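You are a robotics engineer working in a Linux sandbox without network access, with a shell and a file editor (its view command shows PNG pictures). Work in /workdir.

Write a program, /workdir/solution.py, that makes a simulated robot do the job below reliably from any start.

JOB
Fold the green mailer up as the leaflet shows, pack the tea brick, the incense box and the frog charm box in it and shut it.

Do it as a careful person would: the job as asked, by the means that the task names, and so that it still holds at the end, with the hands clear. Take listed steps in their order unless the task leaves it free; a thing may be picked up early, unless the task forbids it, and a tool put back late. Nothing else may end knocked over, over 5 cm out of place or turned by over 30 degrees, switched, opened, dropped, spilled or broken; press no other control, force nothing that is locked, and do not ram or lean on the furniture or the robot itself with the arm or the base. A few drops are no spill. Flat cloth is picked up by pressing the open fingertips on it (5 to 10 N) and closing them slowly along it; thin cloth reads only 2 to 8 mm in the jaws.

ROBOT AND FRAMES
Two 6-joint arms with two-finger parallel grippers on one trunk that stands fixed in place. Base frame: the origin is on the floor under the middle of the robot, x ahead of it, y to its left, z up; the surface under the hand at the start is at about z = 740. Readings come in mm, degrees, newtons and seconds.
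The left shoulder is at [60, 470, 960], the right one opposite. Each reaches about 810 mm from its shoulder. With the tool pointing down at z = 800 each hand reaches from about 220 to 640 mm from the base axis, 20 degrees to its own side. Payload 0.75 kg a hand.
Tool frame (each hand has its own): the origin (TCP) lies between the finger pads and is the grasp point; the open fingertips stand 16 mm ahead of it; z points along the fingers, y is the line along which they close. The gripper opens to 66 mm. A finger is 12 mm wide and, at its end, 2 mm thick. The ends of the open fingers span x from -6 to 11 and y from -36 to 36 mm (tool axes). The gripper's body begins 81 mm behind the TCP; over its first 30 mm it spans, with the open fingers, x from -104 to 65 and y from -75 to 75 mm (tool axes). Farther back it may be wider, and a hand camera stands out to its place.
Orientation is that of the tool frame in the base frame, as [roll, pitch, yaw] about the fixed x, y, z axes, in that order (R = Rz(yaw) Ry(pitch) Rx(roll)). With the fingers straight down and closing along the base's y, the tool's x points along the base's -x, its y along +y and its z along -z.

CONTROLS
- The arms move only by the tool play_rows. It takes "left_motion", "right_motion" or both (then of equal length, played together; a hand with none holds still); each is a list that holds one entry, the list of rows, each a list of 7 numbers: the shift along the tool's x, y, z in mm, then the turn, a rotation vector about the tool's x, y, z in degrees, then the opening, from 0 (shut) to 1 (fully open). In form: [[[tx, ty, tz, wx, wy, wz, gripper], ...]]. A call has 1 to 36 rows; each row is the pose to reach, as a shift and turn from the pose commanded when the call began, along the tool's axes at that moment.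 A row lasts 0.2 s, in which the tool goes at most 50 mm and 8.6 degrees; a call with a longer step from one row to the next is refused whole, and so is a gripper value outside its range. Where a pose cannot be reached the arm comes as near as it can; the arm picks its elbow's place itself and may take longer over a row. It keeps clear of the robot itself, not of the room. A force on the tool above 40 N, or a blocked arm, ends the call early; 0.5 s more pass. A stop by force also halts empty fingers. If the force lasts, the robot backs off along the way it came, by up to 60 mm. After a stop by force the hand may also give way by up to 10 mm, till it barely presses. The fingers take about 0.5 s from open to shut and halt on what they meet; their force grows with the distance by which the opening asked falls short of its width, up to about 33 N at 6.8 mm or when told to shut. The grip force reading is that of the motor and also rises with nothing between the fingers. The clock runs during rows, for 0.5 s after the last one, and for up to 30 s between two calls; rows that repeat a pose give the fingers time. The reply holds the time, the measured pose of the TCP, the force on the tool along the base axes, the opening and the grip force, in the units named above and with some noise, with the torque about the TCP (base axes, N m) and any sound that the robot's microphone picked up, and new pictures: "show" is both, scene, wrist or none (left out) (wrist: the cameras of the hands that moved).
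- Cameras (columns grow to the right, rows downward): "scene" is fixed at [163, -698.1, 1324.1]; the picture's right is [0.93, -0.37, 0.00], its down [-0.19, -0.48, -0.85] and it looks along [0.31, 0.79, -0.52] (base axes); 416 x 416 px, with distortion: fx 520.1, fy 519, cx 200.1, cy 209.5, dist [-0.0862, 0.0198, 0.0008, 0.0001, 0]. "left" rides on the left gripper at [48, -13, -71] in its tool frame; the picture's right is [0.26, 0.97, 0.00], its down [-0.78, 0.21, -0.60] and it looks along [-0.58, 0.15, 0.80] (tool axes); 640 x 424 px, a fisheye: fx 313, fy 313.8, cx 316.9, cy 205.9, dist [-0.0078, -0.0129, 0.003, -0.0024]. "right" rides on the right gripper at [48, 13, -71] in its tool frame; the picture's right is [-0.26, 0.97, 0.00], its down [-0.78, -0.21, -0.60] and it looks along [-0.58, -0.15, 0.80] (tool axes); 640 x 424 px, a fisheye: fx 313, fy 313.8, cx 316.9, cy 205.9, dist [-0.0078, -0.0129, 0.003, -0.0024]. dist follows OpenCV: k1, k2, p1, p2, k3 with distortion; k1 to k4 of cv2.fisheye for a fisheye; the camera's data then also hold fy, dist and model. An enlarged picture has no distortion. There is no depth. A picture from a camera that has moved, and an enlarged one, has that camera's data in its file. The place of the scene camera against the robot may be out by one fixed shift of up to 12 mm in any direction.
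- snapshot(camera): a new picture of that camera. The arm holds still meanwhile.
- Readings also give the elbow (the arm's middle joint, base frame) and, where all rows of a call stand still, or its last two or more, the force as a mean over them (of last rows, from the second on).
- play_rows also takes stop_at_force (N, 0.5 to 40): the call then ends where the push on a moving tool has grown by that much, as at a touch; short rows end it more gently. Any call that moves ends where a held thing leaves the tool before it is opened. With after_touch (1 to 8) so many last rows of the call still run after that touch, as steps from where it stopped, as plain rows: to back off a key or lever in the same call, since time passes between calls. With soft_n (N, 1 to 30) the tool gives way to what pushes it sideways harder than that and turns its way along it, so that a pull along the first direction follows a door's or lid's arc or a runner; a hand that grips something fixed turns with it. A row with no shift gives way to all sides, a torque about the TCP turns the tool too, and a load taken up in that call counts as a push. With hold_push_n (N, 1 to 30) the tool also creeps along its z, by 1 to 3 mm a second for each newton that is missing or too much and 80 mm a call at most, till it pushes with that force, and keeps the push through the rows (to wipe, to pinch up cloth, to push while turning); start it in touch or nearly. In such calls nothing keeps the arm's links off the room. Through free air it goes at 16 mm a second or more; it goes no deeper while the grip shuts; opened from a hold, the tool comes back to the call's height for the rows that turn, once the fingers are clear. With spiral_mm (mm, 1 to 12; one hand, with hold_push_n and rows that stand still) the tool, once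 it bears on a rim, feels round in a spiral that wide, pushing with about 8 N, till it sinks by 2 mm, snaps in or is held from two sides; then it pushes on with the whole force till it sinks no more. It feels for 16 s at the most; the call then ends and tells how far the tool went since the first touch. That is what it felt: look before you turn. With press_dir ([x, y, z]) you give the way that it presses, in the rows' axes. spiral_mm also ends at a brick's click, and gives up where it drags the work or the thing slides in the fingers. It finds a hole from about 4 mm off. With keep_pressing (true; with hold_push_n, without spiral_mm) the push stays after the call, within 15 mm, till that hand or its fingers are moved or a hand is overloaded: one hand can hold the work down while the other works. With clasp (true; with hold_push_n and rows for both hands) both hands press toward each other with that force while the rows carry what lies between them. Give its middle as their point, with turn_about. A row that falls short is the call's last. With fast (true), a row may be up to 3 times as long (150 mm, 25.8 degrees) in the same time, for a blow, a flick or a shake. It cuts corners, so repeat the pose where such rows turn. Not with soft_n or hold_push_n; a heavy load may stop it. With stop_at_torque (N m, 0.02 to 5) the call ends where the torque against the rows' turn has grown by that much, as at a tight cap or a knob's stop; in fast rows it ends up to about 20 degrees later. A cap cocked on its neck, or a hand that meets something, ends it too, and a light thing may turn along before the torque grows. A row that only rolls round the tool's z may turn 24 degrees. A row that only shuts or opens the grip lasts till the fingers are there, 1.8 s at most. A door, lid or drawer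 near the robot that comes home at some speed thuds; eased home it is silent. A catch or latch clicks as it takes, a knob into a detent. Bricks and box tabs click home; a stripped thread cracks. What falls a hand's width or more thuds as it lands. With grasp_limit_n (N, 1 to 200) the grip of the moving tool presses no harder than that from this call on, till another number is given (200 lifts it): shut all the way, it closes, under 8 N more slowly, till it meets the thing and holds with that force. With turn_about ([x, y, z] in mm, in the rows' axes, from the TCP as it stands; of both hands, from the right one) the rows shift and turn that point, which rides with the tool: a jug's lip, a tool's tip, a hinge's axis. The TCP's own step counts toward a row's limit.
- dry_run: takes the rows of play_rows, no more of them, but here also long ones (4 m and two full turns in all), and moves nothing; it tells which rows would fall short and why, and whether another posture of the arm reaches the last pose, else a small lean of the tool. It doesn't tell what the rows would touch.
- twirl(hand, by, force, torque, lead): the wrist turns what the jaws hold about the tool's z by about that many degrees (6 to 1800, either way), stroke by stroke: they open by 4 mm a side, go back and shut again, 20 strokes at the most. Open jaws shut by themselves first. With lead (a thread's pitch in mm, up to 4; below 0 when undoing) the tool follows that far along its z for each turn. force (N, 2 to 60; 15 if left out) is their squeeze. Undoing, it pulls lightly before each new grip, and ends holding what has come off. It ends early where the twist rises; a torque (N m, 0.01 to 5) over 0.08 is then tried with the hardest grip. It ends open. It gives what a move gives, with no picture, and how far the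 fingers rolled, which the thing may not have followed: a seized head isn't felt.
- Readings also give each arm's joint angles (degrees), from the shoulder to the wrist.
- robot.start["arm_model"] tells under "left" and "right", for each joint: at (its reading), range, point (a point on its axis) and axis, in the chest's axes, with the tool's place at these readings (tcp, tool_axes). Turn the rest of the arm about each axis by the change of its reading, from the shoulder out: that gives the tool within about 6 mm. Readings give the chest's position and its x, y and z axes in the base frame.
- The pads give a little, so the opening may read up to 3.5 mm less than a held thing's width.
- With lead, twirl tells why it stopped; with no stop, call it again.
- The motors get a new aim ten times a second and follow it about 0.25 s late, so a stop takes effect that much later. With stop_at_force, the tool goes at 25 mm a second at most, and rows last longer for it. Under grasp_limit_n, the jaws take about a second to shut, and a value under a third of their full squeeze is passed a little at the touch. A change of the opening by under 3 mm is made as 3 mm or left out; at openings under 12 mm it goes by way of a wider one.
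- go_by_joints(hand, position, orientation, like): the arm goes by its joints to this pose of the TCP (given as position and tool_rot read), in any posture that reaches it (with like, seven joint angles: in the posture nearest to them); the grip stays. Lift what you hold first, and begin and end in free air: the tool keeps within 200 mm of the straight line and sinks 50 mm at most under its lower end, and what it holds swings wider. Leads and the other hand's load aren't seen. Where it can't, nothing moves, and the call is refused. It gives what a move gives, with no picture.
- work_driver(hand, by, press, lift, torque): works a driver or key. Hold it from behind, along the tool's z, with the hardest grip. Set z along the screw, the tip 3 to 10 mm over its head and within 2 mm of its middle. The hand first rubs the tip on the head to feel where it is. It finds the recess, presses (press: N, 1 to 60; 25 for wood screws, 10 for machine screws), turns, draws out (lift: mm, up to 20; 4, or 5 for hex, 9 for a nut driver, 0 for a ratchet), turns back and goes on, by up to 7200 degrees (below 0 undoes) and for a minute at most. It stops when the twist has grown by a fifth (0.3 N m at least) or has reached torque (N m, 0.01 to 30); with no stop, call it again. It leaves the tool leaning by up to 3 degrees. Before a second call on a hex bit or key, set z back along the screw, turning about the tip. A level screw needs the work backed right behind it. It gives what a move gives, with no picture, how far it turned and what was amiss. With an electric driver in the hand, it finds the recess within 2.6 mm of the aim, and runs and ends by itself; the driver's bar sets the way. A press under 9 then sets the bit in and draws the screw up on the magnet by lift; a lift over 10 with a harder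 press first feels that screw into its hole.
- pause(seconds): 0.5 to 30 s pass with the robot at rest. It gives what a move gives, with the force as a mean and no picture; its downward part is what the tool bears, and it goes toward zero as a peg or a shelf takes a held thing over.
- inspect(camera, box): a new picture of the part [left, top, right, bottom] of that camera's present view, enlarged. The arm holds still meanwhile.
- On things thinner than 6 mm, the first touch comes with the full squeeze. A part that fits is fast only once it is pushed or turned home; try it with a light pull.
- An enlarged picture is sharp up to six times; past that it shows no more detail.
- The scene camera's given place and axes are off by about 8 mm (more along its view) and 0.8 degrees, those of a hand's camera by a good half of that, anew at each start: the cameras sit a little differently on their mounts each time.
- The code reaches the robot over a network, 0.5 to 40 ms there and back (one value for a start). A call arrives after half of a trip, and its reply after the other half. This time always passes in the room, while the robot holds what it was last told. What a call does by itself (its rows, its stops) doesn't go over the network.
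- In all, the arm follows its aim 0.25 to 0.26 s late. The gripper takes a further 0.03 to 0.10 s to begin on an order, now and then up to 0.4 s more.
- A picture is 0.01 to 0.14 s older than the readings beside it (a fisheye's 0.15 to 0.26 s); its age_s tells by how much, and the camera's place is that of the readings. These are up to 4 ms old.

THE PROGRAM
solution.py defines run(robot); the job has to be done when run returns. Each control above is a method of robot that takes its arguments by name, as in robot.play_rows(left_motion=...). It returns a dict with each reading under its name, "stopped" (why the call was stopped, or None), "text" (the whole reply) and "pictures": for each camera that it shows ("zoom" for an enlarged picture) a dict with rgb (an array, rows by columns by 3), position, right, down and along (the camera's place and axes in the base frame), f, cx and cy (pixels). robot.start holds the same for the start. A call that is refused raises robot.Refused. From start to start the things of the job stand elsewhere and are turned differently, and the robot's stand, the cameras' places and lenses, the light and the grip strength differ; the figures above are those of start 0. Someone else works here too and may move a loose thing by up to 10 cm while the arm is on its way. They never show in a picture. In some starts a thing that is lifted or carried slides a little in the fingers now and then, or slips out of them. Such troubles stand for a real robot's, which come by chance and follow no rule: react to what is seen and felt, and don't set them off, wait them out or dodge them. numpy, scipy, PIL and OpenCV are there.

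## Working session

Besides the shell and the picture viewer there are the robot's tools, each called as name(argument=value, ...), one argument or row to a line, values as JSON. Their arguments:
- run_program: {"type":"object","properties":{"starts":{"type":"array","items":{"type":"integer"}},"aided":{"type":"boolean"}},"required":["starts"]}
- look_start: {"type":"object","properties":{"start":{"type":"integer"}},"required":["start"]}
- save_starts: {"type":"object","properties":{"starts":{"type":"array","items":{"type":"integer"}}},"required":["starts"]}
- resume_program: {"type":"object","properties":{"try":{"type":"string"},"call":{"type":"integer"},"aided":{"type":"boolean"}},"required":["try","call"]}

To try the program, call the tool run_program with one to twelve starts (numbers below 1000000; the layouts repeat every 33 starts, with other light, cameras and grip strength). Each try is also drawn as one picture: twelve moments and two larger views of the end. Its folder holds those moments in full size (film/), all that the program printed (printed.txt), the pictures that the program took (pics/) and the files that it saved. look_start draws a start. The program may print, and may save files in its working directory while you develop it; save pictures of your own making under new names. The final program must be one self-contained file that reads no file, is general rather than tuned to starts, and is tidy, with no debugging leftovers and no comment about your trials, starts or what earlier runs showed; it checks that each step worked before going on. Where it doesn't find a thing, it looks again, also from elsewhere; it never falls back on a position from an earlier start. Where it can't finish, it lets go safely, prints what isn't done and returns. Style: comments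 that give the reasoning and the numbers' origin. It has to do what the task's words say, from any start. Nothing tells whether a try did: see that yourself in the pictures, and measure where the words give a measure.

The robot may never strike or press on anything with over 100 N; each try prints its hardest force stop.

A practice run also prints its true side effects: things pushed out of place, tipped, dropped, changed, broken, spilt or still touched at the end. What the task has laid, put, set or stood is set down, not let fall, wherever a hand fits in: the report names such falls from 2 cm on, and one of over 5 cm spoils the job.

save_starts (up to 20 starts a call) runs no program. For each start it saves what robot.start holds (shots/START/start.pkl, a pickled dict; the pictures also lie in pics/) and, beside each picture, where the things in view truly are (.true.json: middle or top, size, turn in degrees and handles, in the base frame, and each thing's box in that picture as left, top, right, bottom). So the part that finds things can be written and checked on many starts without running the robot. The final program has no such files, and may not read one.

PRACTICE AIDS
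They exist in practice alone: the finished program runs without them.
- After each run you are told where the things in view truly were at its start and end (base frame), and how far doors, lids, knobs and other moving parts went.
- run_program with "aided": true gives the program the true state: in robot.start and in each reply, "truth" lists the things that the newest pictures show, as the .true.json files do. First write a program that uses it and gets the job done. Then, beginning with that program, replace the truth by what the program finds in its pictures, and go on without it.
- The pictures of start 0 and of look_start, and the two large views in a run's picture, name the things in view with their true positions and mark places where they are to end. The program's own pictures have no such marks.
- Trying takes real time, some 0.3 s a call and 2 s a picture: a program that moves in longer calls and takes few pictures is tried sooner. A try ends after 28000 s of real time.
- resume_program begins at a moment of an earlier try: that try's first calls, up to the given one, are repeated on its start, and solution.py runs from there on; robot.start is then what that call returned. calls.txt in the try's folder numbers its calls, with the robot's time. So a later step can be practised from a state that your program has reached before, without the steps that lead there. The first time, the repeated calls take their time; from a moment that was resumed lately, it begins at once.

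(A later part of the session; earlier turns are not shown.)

```bash
cd /workdir; cat dev/ctl.py dev/ops.py dev/e8.py dev/mk.sh
```

```text
from scipy.optimize import least_squares
CAL={(14,'left'):[0.34,-0.36,0.06,-0.16,3.36,-0.49,-3.27,2.28,2.46,-0.1,0.18,0.01,13.3,0.7,-0.22],
(14,'right'):[-0.32,-0.35,0,1.47,2.6,-0.27,-0.42,-4.35,3.55,-0.24,-0.28,0.03,8.63,-1.41,-1.05],
(9,'left'):[-0.1,-0.25,0.26,0.51,2.31,0.07,3.72,-2.47,2.93,-0.14,-0.2,0.01,9.02,1.71,-0.16],
(9,'right'):[-0.34,-0.09,-0.27,0.88,1.25,-0.06,1.93,0.67,-2.28,-0.79,-0.28,0,0.78,-0.01,-1.29]}
class Arm:
    def __init__(s,start,h,cal):
        s.h=h; s.K=Kin(start,h); s.cal=np.array(cal,float); s.read(start)
        s.qc=s.q.copy(); s.cmd=s.K.fk(s.q); s.grip=start[h+'_finger_gap']/66; s.dir=np.zeros(6); s.qd=s.q.copy(); s.push=np.zeros(3)
    def read(s,r):
        h=s.h
        if h+'_position' not in r: return
        q=joints(r,h); p,R=s.K.fk(q); J=s.K.jac(q); e=np.r_[np.array(r[h+'_position'])-p,vr(eul(r[h+'_tool_rot'])@R.T)]
        W=V(10,10,10,20,20,20); s.q=q+np.linalg.lstsq(np.vstack([J*W[:,None],30*np.eye(6)]),np.r_[e*W,np.zeros(6)],rcond=None)[0]; s.res=e
        s.F=np.array(r[h+'_wrist_force']); s.gap=r[h+'_finger_gap']
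    def pose(s,q=None):
        p,R=s.K.fk((s.q if q is None else q)+s.cal[:6]); return p+s.cal[12:15],R
    def solve(s,p,R,seed):
        q,e=s.K.ik(p-s.cal[12:15],R,seed+s.cal[:6]); return q-s.cal[:6],e
    def lead(s,q,d):
        p,R,A,P=s.K.chain(q); arm=lambda X:(np.cross(X-P,[0,0,-1.])*A).sum(1); w=arm(P[4]); t=arm(p)/100
        sag=V(0,-1.22*w[1]/400,-.33*w[2]/250,-.23*t[3],-.1*t[4],0); band=V(.18,1.05*w[1]/400,.4*w[2]/250,.15,.25,.15)
        return sag+band*d+s.K.jac(q)[:3].T@s.push*(.18/np.pi)/V(2.5,3.4,4,1.3,1.4,.5)
    def camera(s,pic,q=None):
        q=s.q if q is None else q
        p,R=s.K.fk(q); pt,Rt=s.pose(q); o=dict(pic); dR=Rt@rv(s.cal[9:12])@R.T
        o['position']=pt+Rt@(R.T@(pic['position']-p)+s.cal[6:9])
        for k in('right','down','along'): o[k]=dR@pic[k]
        return o
class Bot:
    def __init__(s,robot,start_no,state=None):
        s.r=robot; start_no=start_no or (14 if robot.start['truth'][0]['centre'][1]>0 else 9); s.A={h:Arm(robot.start,h,CAL[start_no,h]) for h in HANDS}; s.log=[]; s.T={}; s.n=0; s.last=robot.start; s.k=0; s.flip=1
        if state:
            s.__dict__.update({k:v for k,v in state.items() if k!='A'})
            for h in HANDS: s.A[h].__dict__.update(state['A'][h])
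        else: s.scene={k:v for k,v in robot.start['pictures']['scene'].items() if k!='rgb'}
        s.rec('start',robot.start)
    def mark(s,name):
        st={'A':{h:{k:v for k,v in a.__dict__.items() if k!='K'} for h,a in s.A.items()},'T':s.T,'n':s.n,'scene':s.scene,'k':s.k,'flip':s.flip}
        pickle.dump(st,open(f'state_{name}.pkl','wb')); print('MARK',name,s.n)
    def rec(s,tag,r):
        for a in s.A.values(): a.read(r)
        if 'left_position' in r: s.last=r
        d=dict(r); d['tag']=tag; d['n']=s.n; d['arm']={h:dict(q=a.q,qc=a.qc,qd=a.qd,pose=a.pose(),gap=a.gap) for h,a in s.A.items()}
        s.log.append(d)
        for t in r.get('truth') or []: s.T[t['name'].replace('green mailer ','')]=dict(t,n=s.n)
    def call(s,name,tag='',**kw):
        r=getattr(s.r,name)(**kw); s.n+=1; s.rec(tag,r); return r
    def save(s): pickle.dump(s.log,open('log.pkl','wb'))
    def frame(s,flip=None):
        s.flip=flip or s.flip
        t=s.T['green mailer']; A=[(0,0)]; B=[t['centre'][:2]]
        for n,xy in(('front wall',(-50.5,0)),('back wall',(50.5,0)),('left outer wall',(0,88.3)),('right outer wall',(0,-88.3))):
            if n in s.T and s.T[n]['n']==t['n']: A.append(xy); B.append(s.T[n]['pivot'][:2])
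        A=np.array(A,float);B=np.array(B,float)
        x=least_squares(lambda x:np.r_[(A@rz(x[2])[:2,:2].T+x[:2]-B).ravel(),(x[2]-t['yaw']-90+180)%360-180],[*B[0],t['yaw']+90]).x
        s.c=V(x[0],x[1],740); s.S=np.diag([1.,s.flip,1.]); s.M=rz(x[2])@s.S; s.yaw=x[2]*s.flip
    def joint_to(s,h,q):
        a=s.A[h]; p,R=a.K.fk(q)
        r=s.call('go_by_joints',hand=h,position=list(map(float,p)),orientation=list(map(float,Rot.from_matrix(R).as_euler('xyz',degrees=True))),like=list(map(float,np.insert(q,2,0))))
        a.qc=np.array(q); a.cmd=(p,R); a.qd=a.q.copy()
    def play(s,Q,tag='',**kw):
        """Q: hand -> list of (desired joints, grip)"""
        n=max(map(len,Q.values())); C={}
        for h,path in Q.items():
            a=s.A[h]; path=list(path)+[path[-1]]*(n-len(path)); C[h]=[]; ref=a.qd.copy()
            for q,g,*F in path:
                if F: a.push=F[0]
                m=np.abs(q-ref)>0.08; a.dir[m]=np.sign(q-ref)[m]; ref[m]=q[m]
                C[h].append((q+a.lead(q,a.dir),g))
            a.qd=np.array(path[-1][0])
        gp=dk=99
        for i in range(n):
            S={h:(*a.pose(Q[h][min(i,len(Q[h])-1)][0] if h in Q else a.qd),C[h][i][1] if h in C else a.grip) for h,a in s.A.items()}
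            gp=min(gp,hand_gap(S)); dk=min(dk,*[deck_gap(hand_points(h,g)@R.T+p) for h,(p,R,g) in S.items()])
        if gp<15 or dk<10: print('CLOSE',tag,s.n,'hands %.0f deck %.0f'%(gp,dk))
        if gp<6 or dk<1: raise RuntimeError('hands would meet')
        rows={h:[] for h in C}; prev={h:s.A[h].qc for h in C}
        for i in range(n):
            k=1
            for h in C:
                (p0,R0),(p1,R1)=s.A[h].K.fk(prev[h]),s.A[h].K.fk(C[h][i][0])
                k=max(k,int(np.ceil(max(np.linalg.norm(p1-p0)/45,np.linalg.norm(vr(R0.T@R1))/8))))
            for h in C:
                rows[h]+=[(prev[h]+(C[h][i][0]-prev[h])*j/k,C[h][i][1]) for j in range(1,k+1)]; prev[h]=C[h][i][0]
        n=len(next(iter(rows.values())))
        for i in range(0,n,36):
            args={}
            for h,path in rows.items():
                a=s.A[h]; p0,R0=a.cmd; out=[]
                for q,g in path[i:i+36]:
                    p,R=a.K.fk(q); out.append([*map(float,R0.T@(p-p0)),*map(float,vr(R0.T@R)),float(np.clip(g,0,1))])
                args[h+'_motion']=[out]; a.cmd=(p,R); a.qc=q; a.grip=g
            r=s.call('play_rows',tag,**args,**kw)
            odd=[l for l in r['text'].split('\n') if not l.startswith(('left_','right_','chest','time')) and 'joints allow' not in l and l.strip()]
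            if odd: print('!',tag,s.n,str(odd)[:330])
            if r['stopped'] or 'short' in r['text']: s.look('ERR'); raise RuntimeError(str(r['stopped']))
        return r
    def plan(s,h,way,v=15,w=5):
        """way: (tip point, R, grip) in the mailer frame; the tip is the middle between the finger ends"""
        a=s.A[h]; q=a.qd.copy(); p0,R0=a.pose(q); p0=p0+16*R0[:,2]; g0=a.grip; out=[]; F0=a.push
        for p,R,g,*F in way:
            F=s.M@np.asarray(F[0],float) if F else F0
            p=p0 if p is None else s.c+s.M@np.asarray(p,float); R=R0 if R is None else s.M@R@s.S; g=g0 if g is None else g
            d=vr(R0.T@R); n=int(max(1,np.ceil(np.linalg.norm(p-p0)/v),np.ceil(np.linalg.norm(d)/w)))
            for k in range(1,n+1):
                Rk=R0@rv(d*k/n); q,e=a.solve(p0+(p-p0)*k/n-16*Rk[:,2],Rk,q)
                if e>1: raise RuntimeError(f'{h} cannot reach {s.M.T@(p-s.c)} q={q} e={e}')
                out.append((q,g0+(g-g0)*k/n,F0+(F-F0)*k/n))
            p0,R0,g0,F0=p,R,g,F
        return out
    def go(s,left=None,right=None,v=15,w=5,tag='',**kw):
        Q={h:s.plan(h,[x] if isinstance(x,tuple) else x,v,w) for h,x in(('left',left),('right',right)) if x is not None}
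        return s.play(Q,tag,**kw)
    def swing(s,left=None,right=None,tag=''):
        """joint-space move to a pose"""
        Q={}
        for h,x in(('left',left),('right',right)):
            if x is None: continue
            a=s.A[h]; p,R,g=x; R=s.M@R@s.S; p=s.c+s.M@np.asarray(p,float)-16*R[:,2]; best=None
            for seed in [a.qd]+[V(*a.qd[:3],0,60,r) for r in(-120,0,120)]:
                q,e=a.solve(p,R,seed); cost=e*100+np.abs(q[3:]).sum()*.2+(q[4]<0)*50
                if best is None or cost<best[0]: best=(cost,q,e)
            _,q,e=best
            if e>1: raise RuntimeError(f'{h} cannot reach {x[0]} {q}')
            n=int(np.ceil(np.abs((q-a.qd)*[2,2,1.5,1,1,1]).max()/6))+1
            Q[h]=[(a.qd+(q-a.qd)*k/n,g) for k in range(1,n+1)]
        return s.play(Q,tag)
    def press(s,h,F):
        a=s.A[h]; F0=a.push.copy()
        for k in(.5,1): a.push=F0+(s.M@np.asarray(F,float)-F0)*k; s.play({h:[(a.qd,a.grip)]},'press')
    def rest(s,h):
        a=s.A[h]; a.qd=a.q.copy(); a.dir[:]=0; a.push=np.zeros(3); s.play({h:[(a.qd,a.grip)]},'rest')
    def here(s,h):
        return s.tip(h),s.M.T@s.A[h].pose()[1]@s.S,s.A[h].grip
    def miss(s,h):
        a=s.A[h]; p,R=a.pose(); pd,Rd=a.pose(a.qd); return s.M.T@(p+16*R[:,2]-pd-16*Rd[:,2])
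    def tip(s,h):
        p,R=s.A[h].pose(); return s.M.T@(p+16*R[:,2]-s.c)
    def angles(s):
        ab=lambda n:''.join(w[0] for w in n.split())
        return ' '.join(f"{ab(n)}={t['now']:.0f}" for n,t in sorted(s.T.items()) if 'now' in t and t['n']>=s.n-3 and abs(t['now'])>1.5)
    def look(s,tag='',at=(40,0,40),mm=210,cams=()):
        P=s.c+s.M@V(*at); sc=s.scene; uv=project(sc,P)[0]; r=mm*sc['f']/np.linalg.norm(P-sc['position'])
        out=s.call('inspect',tag,camera='scene',box=[int(x) for x in(max(0,uv[0]-r),max(0,uv[1]-r),min(416,uv[0]+r),min(416,uv[1]+r))])
        s.k+=1; Image.fromarray(out['pictures']['zoom']['rgb']).save(f'v{s.k:02d}_{tag}.png')
        for c in cams: Image.fromarray(s.call('snapshot',tag,camera=c)['pictures'][c]['rgb']).save(f'v{s.k:02d}_{tag}_{c}.png')
        m=s.T['green mailer']
        if tag: print(tag,'L',s.miss('left').round(),'R',s.miss('right').round(),'m',*[int(x) for x in(*m['centre'],m['yaw']+90,m['tilt'])],'|',s.angles())
    def home(s):
        for h in HANDS: s.joint_to(h,s.A[h].q)
        s.frame()
def shut(p,R,g=0): return (np.asarray(p,float)-3.5*R[:,0],R,g)
def finger(p,R,side,g=1):
    """middle-of-tips point for which the finger on tool side (+1/-1 along y) has its end at p"""
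    return (np.asarray(p,float)-R[:,1]*side*33*g-3.5*R[:,0],R,g)
def about(pose,point,axis,a):
    p,R,g=pose; Q=rv(np.array(axis,float)*a); return (Q@(p-np.array(point))+point,Q@R,g)
def shift(pose,d): return (pose[0]+np.array(d,float),pose[1],pose[2])
def lower(p,R,g=1): return finger(p,R,-1 if R[2,1]>0 else 1,g)
UP=V(0,0,1); NOF=V(0,0,0)
def G(b,h,way,**kw): return b.go(**{h:way},**kw)
def scoop(b,h,E,u,L,R,top,P=8,turn=0):
    """R: tool with its lower finger outside the edge; turn: share of the panel's turn that the tool follows"""
    E=V(*E,0); u=V(*u,0); d=lower((0,0,0),R)[0]; ax=np.cross(UP,u)
    b.swing(**{h:lower(E-4*u+45*UP,R)}); G(b,h,lower(E-4*u+9*UP,R),v=8)
    G(b,h,[lower(E-4*u+3*UP,R),(*lower(E-4*u+2*UP,R),-5*UP),(*lower(E-4*u+2*UP,R),-5*UP)],v=2)
    p0=b.tip(h)-d; z=p0[2]
    G(b,h,[(*lower(E+u*k+z*UP,R),u*(k+4)*.6-4*UP) for k in(-2,0,2,4,6,6,6)])
    p=b.tip(h)-d; e=E+u*((p-E)@u)+z*UP; print('   down',p0-E,'contact',p-E,'q',b.A[h].q.round())
    a=b.A[h]; a.qd=b.plan(h,[lower(e-UP,R)])[-1][0]
    G(b,h,[(*lower(e,R),u*P-3*UP),(*lower(e+.5*UP,R),u*P-1.5*UP),(*lower(e+UP,R),u*P)])
    H=e+u*L
    def at(a,r=L,P=P):
        w=-u*np.cos(np.radians(a))+UP*np.sin(np.radians(a)); Ra=rv(ax*turn*a)@R; return (*finger(H+r*w,Ra,-1 if R[2,1]>0 else 1),-P*w)
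    G(b,h,[at(a) for a in np.r_[2:12:1.5,13:top+.1:2.5]])
    return at
def release(b,h,dz=40):
    p,R,g=b.here(h); G(b,h,[(None,None,None,NOF)]*2); G(b,h,(p+[0,0,dz],None,None),v=8)
def hold(b,h,p,R,N=20):
    p=V(*p,0); b.swing(**{h:shut(p+[0,0,90],R,0)})
    G(b,h,shut(p+[0,0,12],R,0),v=10); G(b,h,shut(p+[0,0,4],R,0),v=2); b.press(h,(0,0,-N))
def drag(b,x,y,yaw,Y=115,N=8):
    b.frame(1); m=(b.yaw+yaw)/2; Rs={'left':tool(-50-m,20,0),'right':tool(50-m,20,0)}; P={'left':V(0,Y,0),'right':V(0,-Y,0)}
    Rs={h:rz(m-b.yaw)@R for h,R in Rs.items()}
    b.swing(**{h:shut(P[h]+[0,0,70],Rs[h]) for h in HANDS})
    for z,v in((12,8),(4,2)): b.go(**{h:shut(P[h]+[0,0,z],Rs[h]) for h in HANDS},v=v)
    b.go(**{h:[(*shut(P[h]+[0,0,4],Rs[h]),(0,0,-N*k)) for k in(.5,1)] for h in HANDS})
    d=b.M.T@(V(x,y,740)-b.c); a=yaw-b.yaw; n=int(max(np.linalg.norm(d)/8,abs(a)/2.5))+1
    b.go(**{h:[shut(rz(a*k/n)@P[h]+d*k/n+[0,0,4],Rs[h]) for k in range(1,n+1)] for h in HANDS})
    b.go(**{h:[(None,None,None,(0,0,0))]*2 for h in HANDS}); b.go(**{h:(b.tip(h)+[0,0,60],None,None) for h in HANDS},v=8)
    b.look('dragged'); b.frame()
def run(robot):
    b=Bot(robot,0)
    try:
        b.home(); drag(b,345,10,30); b.mark('d'); b.frame(-1); A,B='right','left'
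        hold(b,B,(25,-70),tool(80,35,0)); b.look('held'); b.frame()
        Rs=rx(-5)@tool(0,8,90); at_=(-50,0,30); Y=70
        at=scoop(b,A,(-117.8,Y),(1,0),67.3,Rs,100,turn=.25); b.look('s100',at=at_,mm=130)
        G(b,A,[at(100,67,4),at(100,67,0),at(100,85,0)],v=4); b.look('free',at=at_,mm=130); b.mark('f')
        R=ry(-17)@Rs; P=lambda a,r=55,g=1:lower(V(-50.5,Y,1.5)+ry(a)@V(-r,0,-1.5),R,g)
        G(b,A,[P(60,85),P(40,80),P(38,60)])
        for top,wait in((130,0),(130,20),(150,0),(170,0)):
            G(b,A,[P(a,g=np.clip((120-a)/40,0,1)) for a in np.arange(40,top+.1,5)]+[P(top,g=0)])
            if wait: b.call('pause',seconds=wait)
            b.look(f'p{top}',at=at_,mm=130)
            G(b,A,[P(a,g=np.clip((120-a)/40,0,1)) for a in np.arange(top,39,-5)]); b.look(f'f{top}',at=at_,mm=130)
        b.mark('g')
    finally: b.save()
#!/bin/bash
# ST=run/name embeds a marked state
cd /workdir/dev; cat base.py > ../solution.py
[ -n "$ST" ] && python3 -c "print('STATE=',open('$(ls -d /workdir/runs/${ST%/*}*|tail -1)/state_${ST#*/}.pkl','rb').read())" >> ../solution.py
cat "$@" >> ../solution.py; python3 -m py_compile ../solution.py
```

```bash
cd /workdir; cat dev/model.py dev/env.py; cat tmp/cal2.py; ls runs | tail -5; ls runs/024*
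```

```text
from scipy.optimize import least_squares
HALF=[(277.7,51.1),(274.6,61.4),(266.3,69.6),(255.8,72.8),(216.6,72.8),(216.5,78.1),(209.7,78.3),(189.2,135.8),(162,135.8),(138.9,115.7),(126.6,99.5),(121.3,85.1),(120.3,78),None,
 (118,86),(116,86.2),(114.6,106.7),(99.8,132.1),(58,132.1),(54.1,128.2),None,(52,132),(52,156.8),(48,156.8),(45,228.1),(10,228.1),None,(-10,228.1),(-45,228.1),(-48,156.8),(-52,156.8),(-52,132),None,
 (-54.1,128.2),(-58,132.1),(-99.8,132.1),(-114.6,106.7),(-116,86.2),(-117.8,86.1),(-117.8,10.8)]
def outline_samples(step=3.0):
    segs=[((277.7,0),(277.7,51.1))]+[(a,b) for a,b in zip(HALF,HALF[1:]) if a and b]
    P=[];N=[]
    for a,b in segs:
        a=np.array(a);b=np.array(b);L=np.linalg.norm(b-a)
        if L<6: continue
        t=(b-a)/L; n=np.array([t[1],-t[0]])
        for s in np.linspace(2,L-2,max(1,int(L/step))):
            for m in(1,-1): P.append([*(a+t*s)*[1,m],3]); N.append([*(n*[1,m]),0])
    return np.array(P),np.array(N)
def greenness(rgb):
    f=cv2.GaussianBlur(rgb.astype(np.float32),(0,0),0.7)+6
    return 2*f[...,1]/(f[...,0]+f[...,2])-1
def sample(img,uv):
    return cv2.remap(img,uv[...,0].astype(np.float32),uv[...,1].astype(np.float32),cv2.INTER_LINEAR,borderValue=-1)
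def moved(pic,x):
    R=rv(x[3:6]); q=dict(pic); q['position']=pic['position']+x[:3]
    for k in('right','down','along'): q[k]=R@pic[k]
    return q
def fit_cam(pic,c,M,x0=None,spans=(40,25,15,8,5,3,3),extra=None):
    P,N=outline_samples(); P=P@M.T+c; N=N@M.T
    G=greenness(pic['rgb']); B=cv2.GaussianBlur(pic['rgb'].astype(np.float32).mean(2),(0,0),0.7)
    lv=np.median(G[G>0.25]); bg=np.median(B[G>0.25]); x=np.zeros(6) if x0 is None else x0
    for sp in spans:
        q=moved(pic,x); uv=project(q,P); t=project(q,P+np.cross(N,[0,0,1]))-uv; n=np.c_[t[:,1],-t[:,0]]
        n*=np.sign(((project(q,P+N)-uv)*n).sum(1))[:,None]; n/=np.linalg.norm(n,axis=1)[:,None]
        s=np.arange(-sp-3,sp+3.1,0.5); L=uv[:,None]+n[:,None]*s[None,:,None]
        g=sample(G,L); b=sample(B,L)
        cross=(g[:,6:-7]>lv/2)&(g[:,7:-6]<=lv/2)&(g[:,:-13]>lv*0.7)&(g[:,13:]<lv*0.3)&(b[:,13:]>0.55*bg)
        cost=np.where(cross,np.abs(s[6:-7]),1e9); k=cost.argmin(1); ok=cost.min(1)<1e8
        i=np.arange(len(k)); a0=g[i,k+6]; a1=g[i,k+7]; d=s[k+6]+0.5*(a0-lv/2)/np.maximum(a0-a1,1e-6)
        tgt=(uv+n*d[:,None])[ok]
        f=lambda x: np.r_[((project(moved(pic,x),P[ok])-tgt)*n[ok]).sum(1),x[:3]/30,x[3:]/8]
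        r=least_squares(f,x,loss='soft_l1' if sp>8 else 'cauchy',f_scale=max(0.7,sp/6)); x=r.x
    J=r.jac; sd=np.sqrt(np.diag(np.linalg.inv(J.T@J)))
    return x,ok.sum(),np.median(np.abs(r.fun[:-6])),sd
def draw(pic,P,col=(255,0,0),im=None):
    im=pic['rgb'].copy() if im is None else im
    for u,v in project(pic,P):
        if 0<=u<im.shape[1] and 0<=v<im.shape[0]: cv2.circle(im,(int(round(u)),int(round(v))),1,col,-1)
    return im
import sys; sys.path.insert(0,'/workdir/dev')
for _f in('base','model','kin'): exec(open(f'/workdir/dev/{_f}.py').read())
def load(run): return pickle.load(open(f'/workdir/runs/{run}/log.pkl','rb'))
def scatter(panels,cols,out='/workdir/tmp/s.png',size=260):
    ims=[]
    for title,series in panels:
        im=np.full((size,size,3),255,np.uint8); X=np.concatenate([s[0] for s in series]); Y=np.concatenate([s[1] for s in series])
        x0,x1,y0,y1=X.min(),X.max()+1e-9,Y.min(),Y.max()+1e-9
        f=lambda x,y:(int(10+(size-20)*(x-x0)/(x1-x0)),int(size-22-(size-44)*(y-y0)/(y1-y0)))
        cv2.line(im,f(x0,0),f(x1,0),(200,200,200)); cv2.line(im,f(0,y0),f(0,y1),(200,200,200))
        for s,c in zip(series,[(255,0,0),(0,150,0),(0,0,255),(200,150,0),(0,0,0),(200,0,200)]*3):
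            for x,y in zip(*s): cv2.circle(im,f(x,y),2,c,-1)
        cv2.putText(im,f'{title} y {y0:.2f}..{y1:.2f}',(3,13),0,.42,(0,0,0)); cv2.putText(im,f'x {x0:.2f}..{x1:.2f}',(3,size-5),0,.42,(0,0,0)); cv2.rectangle(im,(0,0),(size-1,size-1),(0,0,0)); ims.append(im)
    while len(ims)%cols: ims.append(ims[0]*0)
    Image.fromarray(np.vstack([np.hstack(ims[i:i+cols]) for i in range(0,len(ims),cols)])).save(out)
exec(open('/workdir/dev/env.py').read())
np.set_printoptions(precision=2)
O=pickle.load(open('tmp/cal.pkl','rb'))
for (run,h),(D,E) in O.items():
    L=load(run); K=Kin(L[0],h)
    p0,R0=L[0]['cmd'][h][:2]
    H=[]; prev=L[0]
    for d in L:
        if d['tag']=='hold' and np.abs(joints(d,h)-joints(prev,h)).max()>5:
            # direction of each joint's last motion
            (pa,Ra,_),(pb,Rb,_)=prev['cmd'][h],d['cmd'][h]
            q=joints(d,h); qb,_=K.ik(pb,Rb,q); qa,_=K.ik(pb+(pa-pb)*.25,Rb@rv(vr(Rb.T@Ra)*.25),qb)
            H.append((q,np.array(d[h+'_position']),eul(d[h+'_tool_rot']),pb,Rb,np.tanh((qb-qa)/1.0),np.linalg.inv(K.jac(q)))); prev=d
    H=H[1:]
    def res(x):
        Q=rv(x[3:6]); r=[]
        for q,p,R,pb,Rb,sg,Ji in H:
            e=Ji@np.r_[p0+x[:3]+Q@(pb-p0)-p,vr(Q@Rb@R.T)]
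            r.append(e-x[6:12]*sg-np.r_[0,x[12:14],0,0,0])
        return np.ravel(r)
    s=least_squares(res,np.zeros(14),loss='soft_l1',f_scale=.2)
    print(run,h,'init off',s.x[:6],'down off',vr(DOWN@R0.T),'\n  band',s.x[6:12],'bias',s.x[12:],'rms',s.fun.reshape(-1,6).std(0))
    # kinematic error
    def tau(q):
        p,R,A,P=K.chain(q); w=P[4]; pts=[(P[1]+P[2])/2,(P[2]+w)/2,p-130*R[:,2]]; m=[.8,.8,.9]; fr=[1,2,5]
        return np.array([sum(mm*9.81e-3*(A[j]@np.cross(pp-P[j],[0,0,-1])) for pp,mm,f in zip(pts,m,fr) if j<=f) for j in range(6)])
    TA=[tau(d[0]) for d in D]
    def res2(x,mode):
        r=[]
        for (q,pic,xx,sd,last),ta in zip(D,TA):
            p,R=K.fk(q); dq=x[:6]+(x[18:24]*ta if mode else 0); pt,Rt=K.fk(q+dq)
            cam=R.T@(pic['position']-np.array(last[h+'_position'])); 
            Rr=eul(last[h+'_tool_rot']); cam=Rr.T@(pic['position']-np.array(last[h+'_position']))
            pred=pt+(np.array(last[h+'_position'])-p)+Rt@(cam+x[6:9])+x[12:15]; dR=Rt@rv(x[9:12])@R.T
            r.append(np.r_[pred-(pic['position']+xx[:3]),4*(vr(dR)-xx[3:])])
        return np.r_[np.ravel(r),x[:6]/2,x[6:9]/5,x[9:12]/.5,x[12:15]/1,x[18:24]/.5]
    for mode in(0,1):
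        s=least_squares(res2,np.zeros(24),args=(mode,),loss='soft_l1')
        print('  mode',mode,'dq',s.x[:6],'cam',s.x[6:12],'base',s.x[12:15],'flex',s.x[18:],'rms',s.fun[:6*len(D)].reshape(-1,6).std(0))
021_start14
022_start14
023_start14
024_start14
024_start9
runs/024_start14:
calls.txt
film
film.png
log.pkl
pics
printed.txt
solution.py
state_d.pkl
v01_dragged.png

runs/024_start9:
calls.txt
film
film.png
log.pkl
pics
printed.txt
solution.py
state_d.pkl
v01_dragged.png
v02_ERR.png
```

View /workdir/start0/pics/000_scene.png

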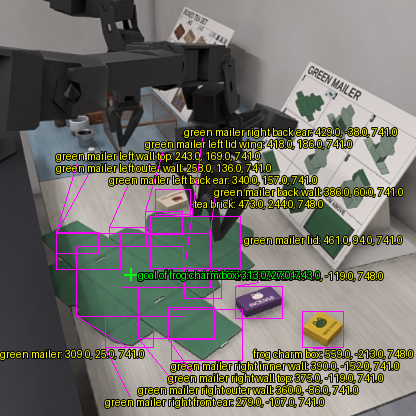

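```bash
cd /workdir; cat start0/pics/000_scene.true.json 2>/dev/null | head -c 5000; ls start0/pics shots/14 shots/14/pics; cat runs/024_start14/printed.txt; ls runs/00[1-5]*/pics | head -40
```

```text
shots/14:
pics
start.pkl

shots/14/pics:
000_left.json
000_left.png
000_left.true.json
000_right.json
000_right.png
000_right.true.json
000_scene.json
000_scene.png
000_scene.true.json

start0/pics:
000_left.json
000_left.png
000_right.json
000_right.png
000_scene.json
000_scene.png
dragged L [-0.  2. -2.] R [ 0. -0. -1.] m 344 14 742 26 0 | 
MARK d 10
Traceback (most recent call last):
  File "solution.py", line 334, in run
    hold(b,B,(25,-70),tool(80,35,0)); b.look('held'); b.frame()
    ~~~~^^^^^^^^^^^^^^^^^^^^^^^^^^^^
  File "solution.py", line 319, in hold
    G(b,h,shut(p+[0,0,12],R,0),v=10); G(b,h,shut(p+[0,0,4],R,0),v=2); b.press(h,(0,0,-N))
    ~^^^^^^^^^^^^^^^^^^^^^^^^^^^^^^^
  File "solution.py", line 299, in G
    def G(b,h,way,**kw): return b.go(**{h:way},**kw)
                                ~~~~^^^^^^^^^^^^^^^^
  File "solution.py", line 250, in go
    Q={h:s.plan(h,[x] if isinstance(x,tuple) else x,v,w) for h,x in(('left',left),('right',right)) if x is not None}
         ~~~~~~^^^^^^^^^^^^^^^^^^^^^^^^^^^^^^^^^^^^^^^^^
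  File "solution.py", line 245, in plan
    if e>1: raise RuntimeError(f'{h} cannot reach {s.M.T@(p-s.c)} q={q} e={e}')
            ^^^^^^^^^^^^^^^^^^^^^^^^^^^^^^^^^^^^^^^^^^^^^^^^^^^^^^^^^^^^^^^^^^^
RuntimeError: left cannot reach [ 25.5 -67.2  14. ] q=[  55.6   24.4  121.8 -107.4   -2.2  109.5] e=1.2772343097599488
runs/003_start2/pics:
000_left.json
000_left.png
000_right.json
000_right.png
000_scene.json
000_scene.png
001_zoom.json
001_zoom.png
002_zoom.json
002_zoom.png
003_zoom.json
003_zoom.png
004_zoom.json
004_zoom.png
005_zoom.json
005_zoom.png

runs/004_start9/pics:
000_left.json
000_left.png
000_right.json
000_right.png
000_scene.json
000_scene.png
005_left.json
005_left.png
008_left.json
008_left.png
011_left.json
011_left.png
015_left.json
015_left.png
018_left.json
018_left.png
019_zoom.json
019_zoom.png
023_left.json
023_left.png
024_zoom.json
```

```bash
cd /workdir; python3 -c "
import json
for t in json.load(open('shots/14/pics/000_scene.true.json')):
    print({k:v for k,v in t.items() if k not in('box',)})
" | cut -c1-420; ls tmp | head -80
```

```text
blank.png
cal.pkl
cal.py
cal2.py
cal3.py
cal4.py
cal5.py
deck.py
geo.py
hull.py
hull0.npy
hull1.npy
j.py
j2.py
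lead.py
lead2.py
leadD.pkl
leaf.png
map.py
pnp.py
rect.py
rect2.py
s.png
sc0.png
sc1.png
sc2.png
tmpl.pyTraceback (most recent call last):
  File "<string>", line 4, in <module>
    print({k:v for k,v in t.items() if k not in('box',)})
                          ^^^^^^^
AttributeError: 'str' object has no attribute 'items'
```

```bash
cd /workdir; dev/v.sh 3 420 'runs/003_start2/pics/00[1-5]_zoom.png'
```

```text
ls: cannot access '/workdir/runs/024_start9/runs/003_start2/pics/00[1-5]_zoom.png': No such file or directory
Traceback (most recent call last):
  File "/workdir/dev/sheet.py", line 12, in <module>
    cols=int(sys.argv[1]); w=int(sys.argv[2]); sheet(sys.argv[3:],'/workdir/tmp/s.png',cols,w or None)
                                               ~~~~~^^^^^^^^^^^^^^^^^^^^^^^^^^^^^^^^^^^^^^^^^^^^^^^^^^
  File "/workdir/dev/sheet.py", line 6, in sheet
    cw=max(i.size[0] for i in ims); ch=max(i.size[1] for i in ims)
ValueError: max() iterable argument is empty
```

View /workdir/tmp/s.png

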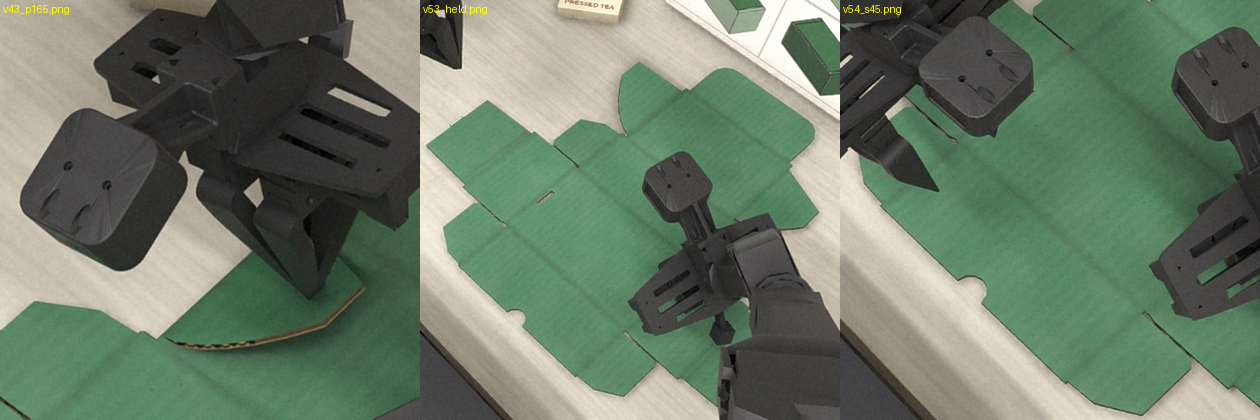

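```bash
cd /workdir; python3 -c "
import json
d=json.load(open('shots/14/pics/000_scene.true.json'))
print(list(d.keys()))
for k in d:
  if isinstance(d[k],list):
    for t in d[k]:
      print({k:v for k,v in t.items() if k not in('box',)})
  else: print(k,d[k])
" | cut -c1-380
```

```text
['time_s', 'things']
time_s 0.0
{'name': 'green mailer', 'centre': [336.0, 28.0, 741.0], 'size': [176.0, 101.0, 3.0], 'yaw': -83.0, 'tilt': 0, 'foot_top_z': [740.0, 743.0]}
{'name': 'tea brick', 'centre': [613.0, 257.0, 748.0], 'size': [75.0, 46.0, 17.0], 'yaw': -56.0, 'tilt': 0, 'foot_top_z': [740.0, 757.0]}
{'name': 'green mailer inside', 'top': [340.0, 29.0, 743.0], 'size': [132.0, 74.0], 'yaw': -83.0}
{'name': 'incense box', 'centre': [611.0, -247.0, 748.0], 'size': [70.0, 36.0, 16.0], 'yaw': 165.0, 'tilt': 0, 'foot_top_z': [740.0, 756.0]}
{'name': 'frog charm box', 'centre': [409.0, -309.0, 748.0], 'size': [48.0, 44.0, 17.0], 'yaw': 163.0, 'tilt': 0, 'foot_top_z': [740.0, 757.0]}
{'name': 'green mailer left outer wall', 'centre': [320.0, 149.0, 741.0], 'moves': 'turns', 'axis': [0.99, 0.13, 0.0], 'pivot': [325.0, 116.0, 741.0], 'now': -0.0, 'shut_open': [90.0, 0.0]}
{'name': 'green mailer left wall top', 'centre': [316.0, 186.0, 741.0], 'moves': 'turns', 'axis': [0.99, 0.13, 0.0], 'pivot': [316.0, 182.0, 741.0], 'now': -0.0, 'shut_open': [90.0, 0.0]}
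{'name': 'green mailer left back ear', 'centre': [404.0, 145.0, 741.0], 'handles': [[398.0, 161.0, 741.0]], 'moves': 'turns', 'axis': [0.99, 0.13, 0.0], 'pivot': [409.0, 123.0, 741.0], 'now': 0.0, 'shut_open': [90.0, 0.0]}
{'name': 'green mailer left inner wall', 'centre': [311.0, 221.0, 741.0], 'handles': [[308.0, 246.0, 741.0]], 'moves': 'turns', 'axis': [0.99, 0.13, 0.0], 'pivot': [315.0, 189.0, 741.0], 'now': -0.0, 'shut_open': [90.0, 0.0]}
{'name': 'green mailer left front ear', 'centre': [240.0, 124.0, 741.0], 'handles': [[242.0, 140.0, 741.0]], 'moves': 'turns', 'axis': [0.99, 0.13, 0.0], 'pivot': [241.0, 101.0, 741.0], 'now': -0.0, 'shut_open': [90.0, 0.0]}
{'name': 'green mailer back wall', 'centre': [420.0, 39.0, 741.0], 'moves': 'turns', 'axis': [0.13, -0.99, 0.0], 'pivot': [386.0, 35.0, 741.0], 'now': -0.0, 'shut_open': [90.0, 0.0]}
{'name': 'green mailer front wall', 'centre': [253.0, 17.0, 741.0], 'moves': 'turns', 'axis': [-0.13, 0.99, 0.0], 'pivot': [286.0, 22.0, 741.0], 'now': 0.0, 'shut_open': [90.0, 0.0]}
{'name': 'green mailer left lid wing', 'centre': [487.0, 150.0, 741.0], 'handles': [[493.0, 177.0, 741.0]], 'moves': 'turns', 'axis': [0.99, 0.13, 0.0], 'pivot': [490.0, 126.0, 741.0], 'now': 0.0, 'shut_open': [90.0, 0.0]}
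{'name': 'green mailer right inner wall', 'centre': [361.0, -165.0, 741.0], 'handles': [[364.0, -190.0, 741.0]], 'moves': 'turns', 'axis': [-0.99, -0.13, 0.0], 'pivot': [357.0, -133.0, 741.0], 'now': -0.0, 'shut_open': [90.0, 0.0]}
{'name': 'green mailer right wall top', 'centre': [357.0, -129.0, 741.0], 'moves': 'turns', 'axis': [-0.99, -0.13, 0.0], 'pivot': [356.0, -126.0, 741.0], 'now': -0.0, 'shut_open': [90.0, 0.0]}
{'name': 'green mailer lid', 'centre': [501.0, 50.0, 741.0], 'moves': 'turns', 'axis': [0.13, -0.99, 0.0], 'pivot': [453.0, 43.0, 741.0], 'now': -0.0, 'shut_open': [90.0, 0.0]}
```

View /workdir/tmp/leaf.png

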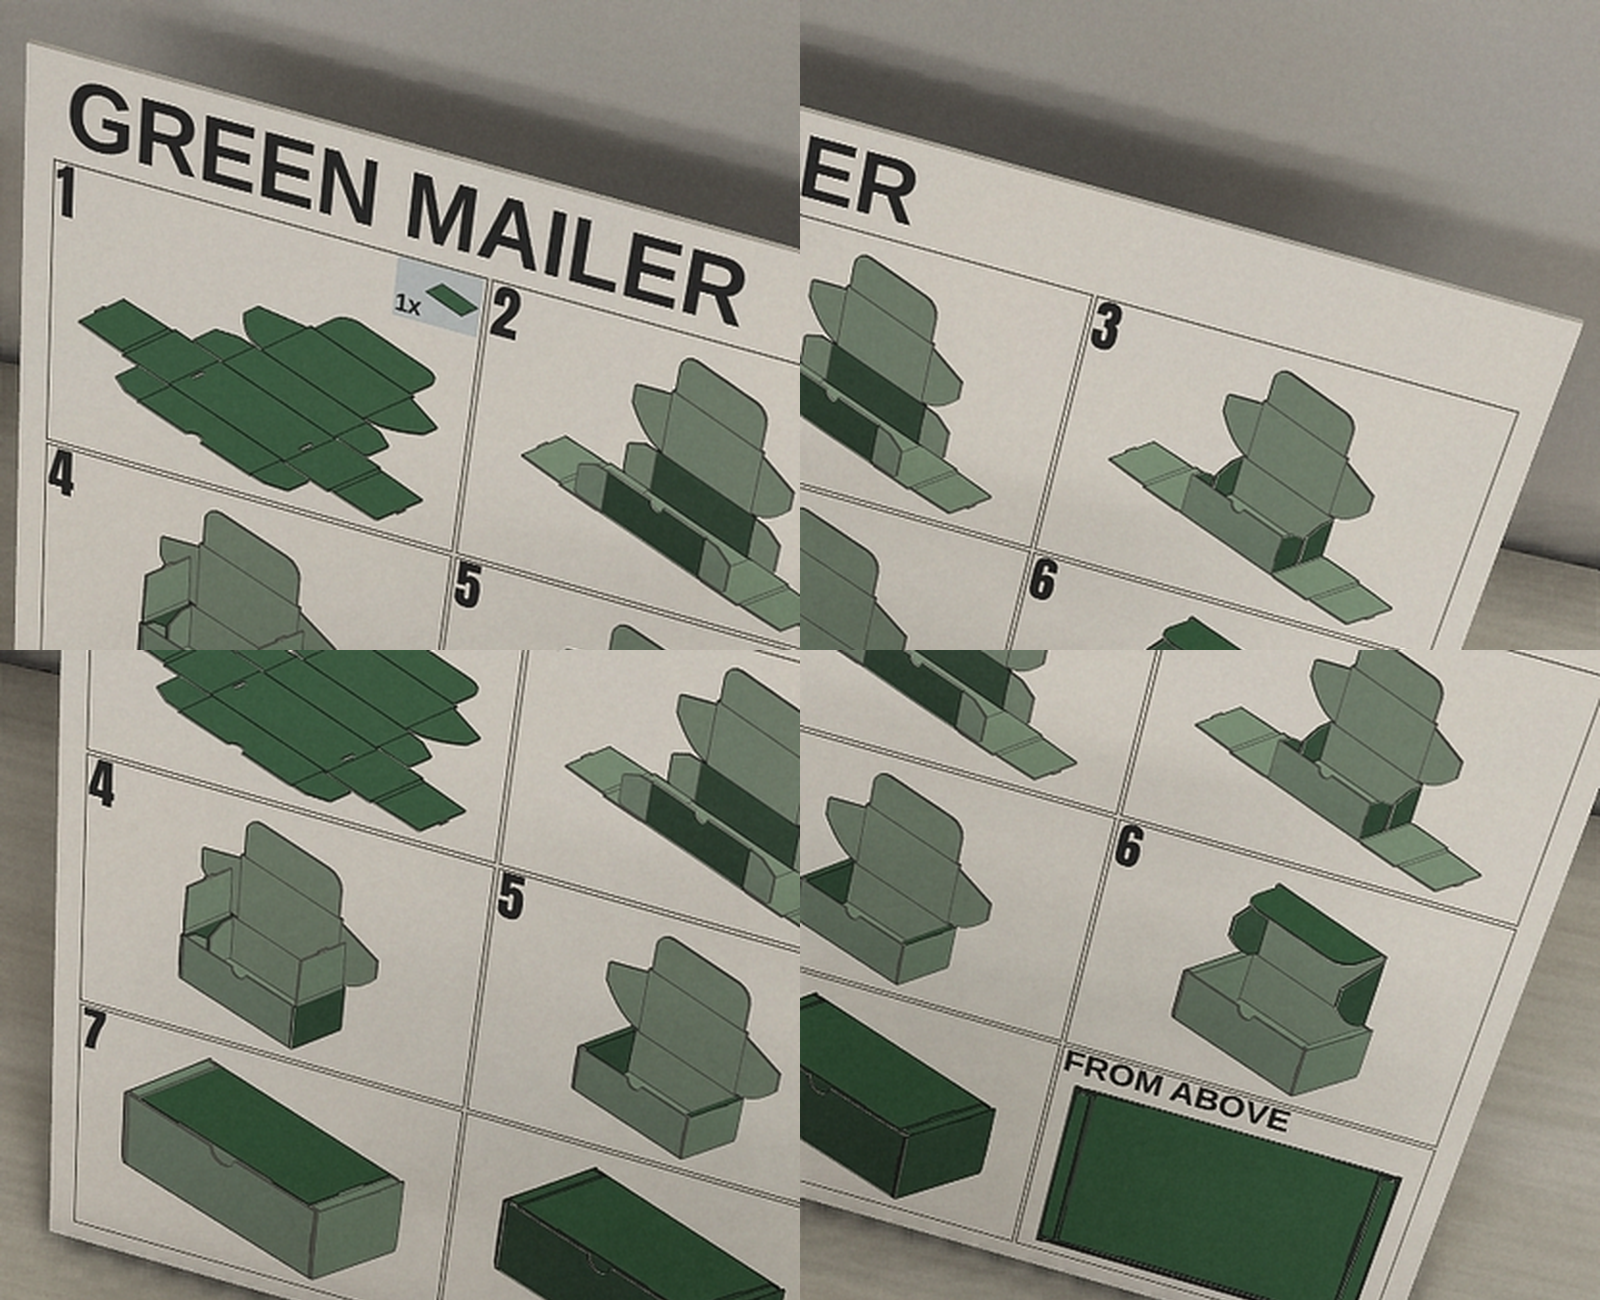

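```bash
cd /workdir; python3 -c "
import pickle,numpy as np
np.set_printoptions(precision=3,suppress=True,linewidth=200)
for n in (14,9):
  s=pickle.load(open(f'shots/{n}/start.pkl','rb'))
  for h in('left','right')[:2 if n==14 else 1]:
    m=s['arm_model'][h]
    for k in m: print(h,k,np.array(m[k]).tolist())
print([k for k in s]); print({k:(v if k!='rgb' else v.shape) for k,v in s['pictures']['left'].items()})
"; cat tmp/tmpl.py | head -40; cat dev/v.sh; cat tmp/deck.py | head -30
```

```text
left at [51.89, 17.29, 0.0, 80.77, -0.01, 82.7, 51.71]
left range [[-175.0, 175.0], [-104.0, 70.0], [0.0, 0.0], [2.0, 178.0], [-175.0, 175.0], [-105.0, 126.0], [-175.0, 175.0]]
left point [[60.0, 470.0, -48.0], [60.0, 470.0, 0.0], [60.0, 470.0, 0.0], [150.1, 355.1, 268.7], [272.3, 199.3, 240.7], [333.4, 121.4, 226.6], [332.6, 122.5, 121.9]]
left axis [[0.0, 0.0, -1.0], [0.7869, 0.6171, 0.0], [0.0, 0.0, 0.0], [0.7869, 0.6171, 0.0], [-0.611, 0.7791, 0.1403], [0.7869, 0.6171, 0.0002], [0.0081, -0.0106, 0.9999]]
left slides [False, False, False, False, False, False, False]
left tcp [331.9, 123.5, 26.9]
left tool_axes [[-1.0, 0.0024, 0.0073], [0.0025, 0.9999, 0.0106], [-0.0073, 0.0106, -0.9999]]
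right at [41.35, 10.24, 0.0, 81.82, 0.0, 88.57, 41.2]
right range [[-175.0, 175.0], [-104.0, 70.0], [0.0, 0.0], [2.0, 178.0], [-175.0, 175.0], [-105.0, 126.0], [-175.0, 175.0]]
right point [[60.0, -470.0, -48.1], [60.0, -470.0, 0.0], [60.0, -470.0, 0.0], [144.0, -396.1, 284.6], [294.1, -264.0, 277.5], [369.1, -198.0, 273.9], [368.2, -198.8, 169.1]]
right axis [[0.0, 0.0, 1.0], [-0.6606, 0.7507, 0.0], [0.0, 0.0, 0.0], [-0.6606, 0.7507, 0.0], [0.7502, 0.6602, -0.0359], [-0.6606, 0.7507, 0.0], [-0.0083, -0.0073, -0.9999]]
right slides [False, False, False, False, False, False, False]
right tcp [367.5, -199.5, 74.1]
right tool_axes [[-1.0, -0.0017, 0.0075], [-0.0018, 1.0, -0.0073], [-0.0075, -0.0073, -0.9999]]
left at [60.71, 18.5, 0.0, 66.09, 0.09, 96.1, 60.67]
left range [[-175.0, 175.0], [-104.0, 70.0], [0.0, 0.0], [2.0, 178.0], [-175.0, 175.0], [-105.0, 126.0], [-175.0, 175.0]]
left point [[60.0, 470.0, -48.0], [60.0, 470.0, 0.0], [60.0, 470.0, 0.0], [134.2, 337.7, 265.6], [231.6, 164.1, 284.5], [280.3, 77.2, 293.9], [279.6, 78.2, 189.2]]
left axis [[0.0, 0.0, -1.0], [0.8722, 0.4892, 0.0], [0.0, 0.0, 0.0], [0.8722, 0.4892, 0.0], [-0.487, 0.8683, -0.0943], [0.8722, 0.4891, -0.0016], [0.0073, -0.0096, 0.9999]]
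left slides [False, False, False, False, False, False, False]
left tcp [278.9, 79.2, 94.2]
left tool_axes [[-1.0, 0.0, 0.0065], [0.0001, 1.0, 0.0096], [-0.0065, 0.0096, -0.9999]]
['stopped', 'text', 'time', 'left_position', 'left_tool_rot', 'left_wrist_force', 'left_ft_torque', 'left_finger_gap', 'left_finger_force', 'left_joint angles', 'left_elbow', 'right_position', 'right_tool_rot', 'right_wrist_force', 'right_ft_torque', 'right_finger_gap', 'right_finger_force', 'right_joint angles', 'right_elbow', 'chest position', 'chest axes', 'pictures', 'arm_model']
{'position': array([ 231.1,   64.9, 1125.1]), 'right': array([-0.256,  0.967,  0.01 ]), 'down': array([0.779, 0.2  , 0.594]), 'along': array([ 0.572,  0.16 , -0.804]), 'f': 313.0, 'cx': 316.9, 'cy': 205.9, 'fy': 313.8, 'dist': array([-0.008, -0.013,  0.003, -0.002]), 'model': 'fisheye', 'age_s': 0.193, 'rgb': (424, 640, 3)}
import numpy as np, cv2
from scipy.optimize import least_squares
pairs={'tuck_top':((560,42),(870,39)),'tuck1':((528,52),(900,48)),'tuck2':((503,78),(925,73)),'tuck3':((494,110),(935,105)),'tuck_base':((497,229),(938,224)),
'lid_c':((481,231),(954,225)),'wing0':((480,251),(955,246)),'wing1':((307,316),(1129,306)),'wing2':((308,398),(1130,390)),'wing3':((370,468),(1070,461)),'wing4':((420,505),(1022,499)),'wing5':((465,521),(980,515)),'wing6':((487,524),(958,518)),
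'back_c':((463,531),(983,525)),'be0':((462,538),(984,531)),'be1':((398,542),(1043,535)),'be2':((323,587),(1122,580)),'be3':((326,714),(1124,707)),'be4':((338,726),(1113,718)),'be5':((467,727),(988,720)),
'ow_b':((252,734),(1200,724)),'ow_f':((259,1050),(1204,1040)),'iw0':((252,746),(1200,736)),'iw1':((36,758),(1415,743)),'iw2':((42,1031),(1418,1016)),'iw3':((258,1038),(1204,1028)),
'fe3':((333,1066),(1130,1058)),'fe4':((344,1054),(1118,1047)),'fe2':((335,1193),(1132,1186)),'fe1':((413,1238),(1057,1231)),'fe0':((475,1241),(995,1236)),'front_c':((476,1247),(995,1241)),'notch':((703,1244),(768,1244)),
'slot_ob':((473,857),(982,851)),'slot_if':((486,921),(969,916)),'tab_b':((29,870),(1426,855)),'tab_f':((30,917),(1426,904)),
'cr_base_b':((463,737),(994,730)),'cr_base_f':((466,1043),(997,1037)),'cr_top':((238,890),(1217,880)),'cr_ow':((259,890),(1197,880))}
N=list(pairs); A=np.array([pairs[n] for n in N],float)
def ap(h,p):
    p=(p-[730,885])/3.02; q=np.stack([-p[...,1],-p[...,0]],-1)
    w=1+h[6]*q[...,0]+h[7]*q[...,1]
    return np.stack([(h[0]*q[...,0]+h[1]*q[...,1]+h[2])/w,(h[3]*q[...,0]+h[4]*q[...,1]+h[5])/w],-1)
def res(h):
    Q=ap(h,A); r=[*(Q[:,0,0]-Q[:,1,0]),*(Q[:,0,1]+Q[:,1,1])]
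    m=dict(zip(N,np.c_[Q[:,:,0].mean(1),(Q[:,0,1]-Q[:,1,1])/2]))
    for a,b in[('ow_b','ow_f'),('iw1','iw2'),('be2','fe2'),('be3','fe3'),('be1','fe1'),('be0','fe0')]: r+=[2*(m[a][0]+m[b][0]),2*(m[a][1]-m[b][1])]
    r+=[3*(m['cr_base_b'][0]-50.5),3*(m['cr_base_f'][0]+50.5),3*(m['cr_base_b'][1]-88.3),3*(m['cr_top'][1]-162),3*(m['cr_ow'][1]-155.2),(m['lid_c'][0]-216.5),(m['back_c'][0]-117.6)]
    return r
s=least_squares(res,[1,0,0,0,1,0,0,0]); Q=ap(s.x,A); print(np.abs(s.fun).max())
print(', '.join(f"{n}=({q[:,0].mean():.1f},{(q[0,1]-q[1,1])/2:.1f})" for n,q in zip(N,Q)))
#!/bin/bash
# v.sh cols width pattern : sheet of the newest run's saved views
d=$(ls -d /workdir/runs/* | tail -1); [ -n "$RUN" ] && d=$(ls -d /workdir/runs/$RUN*|tail -1); cols=$1; w=$2; shift 2
f=""; for p in "$@"; do f="$f $(ls $d/$p)"; done
python3 /workdir/dev/sheet.py $cols $w $f
exec(open('/workdir/dev/env.py').read())
# strips across the deck's front edge: for each view the ray angle at which the picture turns from table/floor to deck
ims=[]
O=pickle.load(open('tmp/cal.pkl','rb'))
views=[pickle.load(open(f'shots/{s}/start.pkl','rb'))['pictures']['scene'] for s in(1,9,8,22,12)]
views+=[moved(d[1],d[2]) for d in O['006_start9','left'][0] if d[1]['along'][0]<-.1][:3]
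for pic in views:
    im=cv2.resize(pic['rgb'],None,fx=1,fy=1); im=np.clip((im/255.)**.6*255,0,255).astype(np.uint8)
    Y=np.arange(-500,500,25.)
    for (x,z),col in(((175,833),(255,0,0)),((175,818),(0,255,255))):
        im=draw(pic,np.c_[Y*0+x,Y,Y*0+z],col,im)
    ims.append(cv2.resize(im,(int(im.shape[1]*416/im.shape[0]),416)))
a=np.hstack(ims[:4]); b=np.hstack(ims[4:7]); w=max(a.shape[1],b.shape[1])
Image.fromarray(np.vstack([np.pad(x,((0,0),(0,w-x.shape[1]),(0,0))) for x in(a,b)])).save('tmp/s.png')
```

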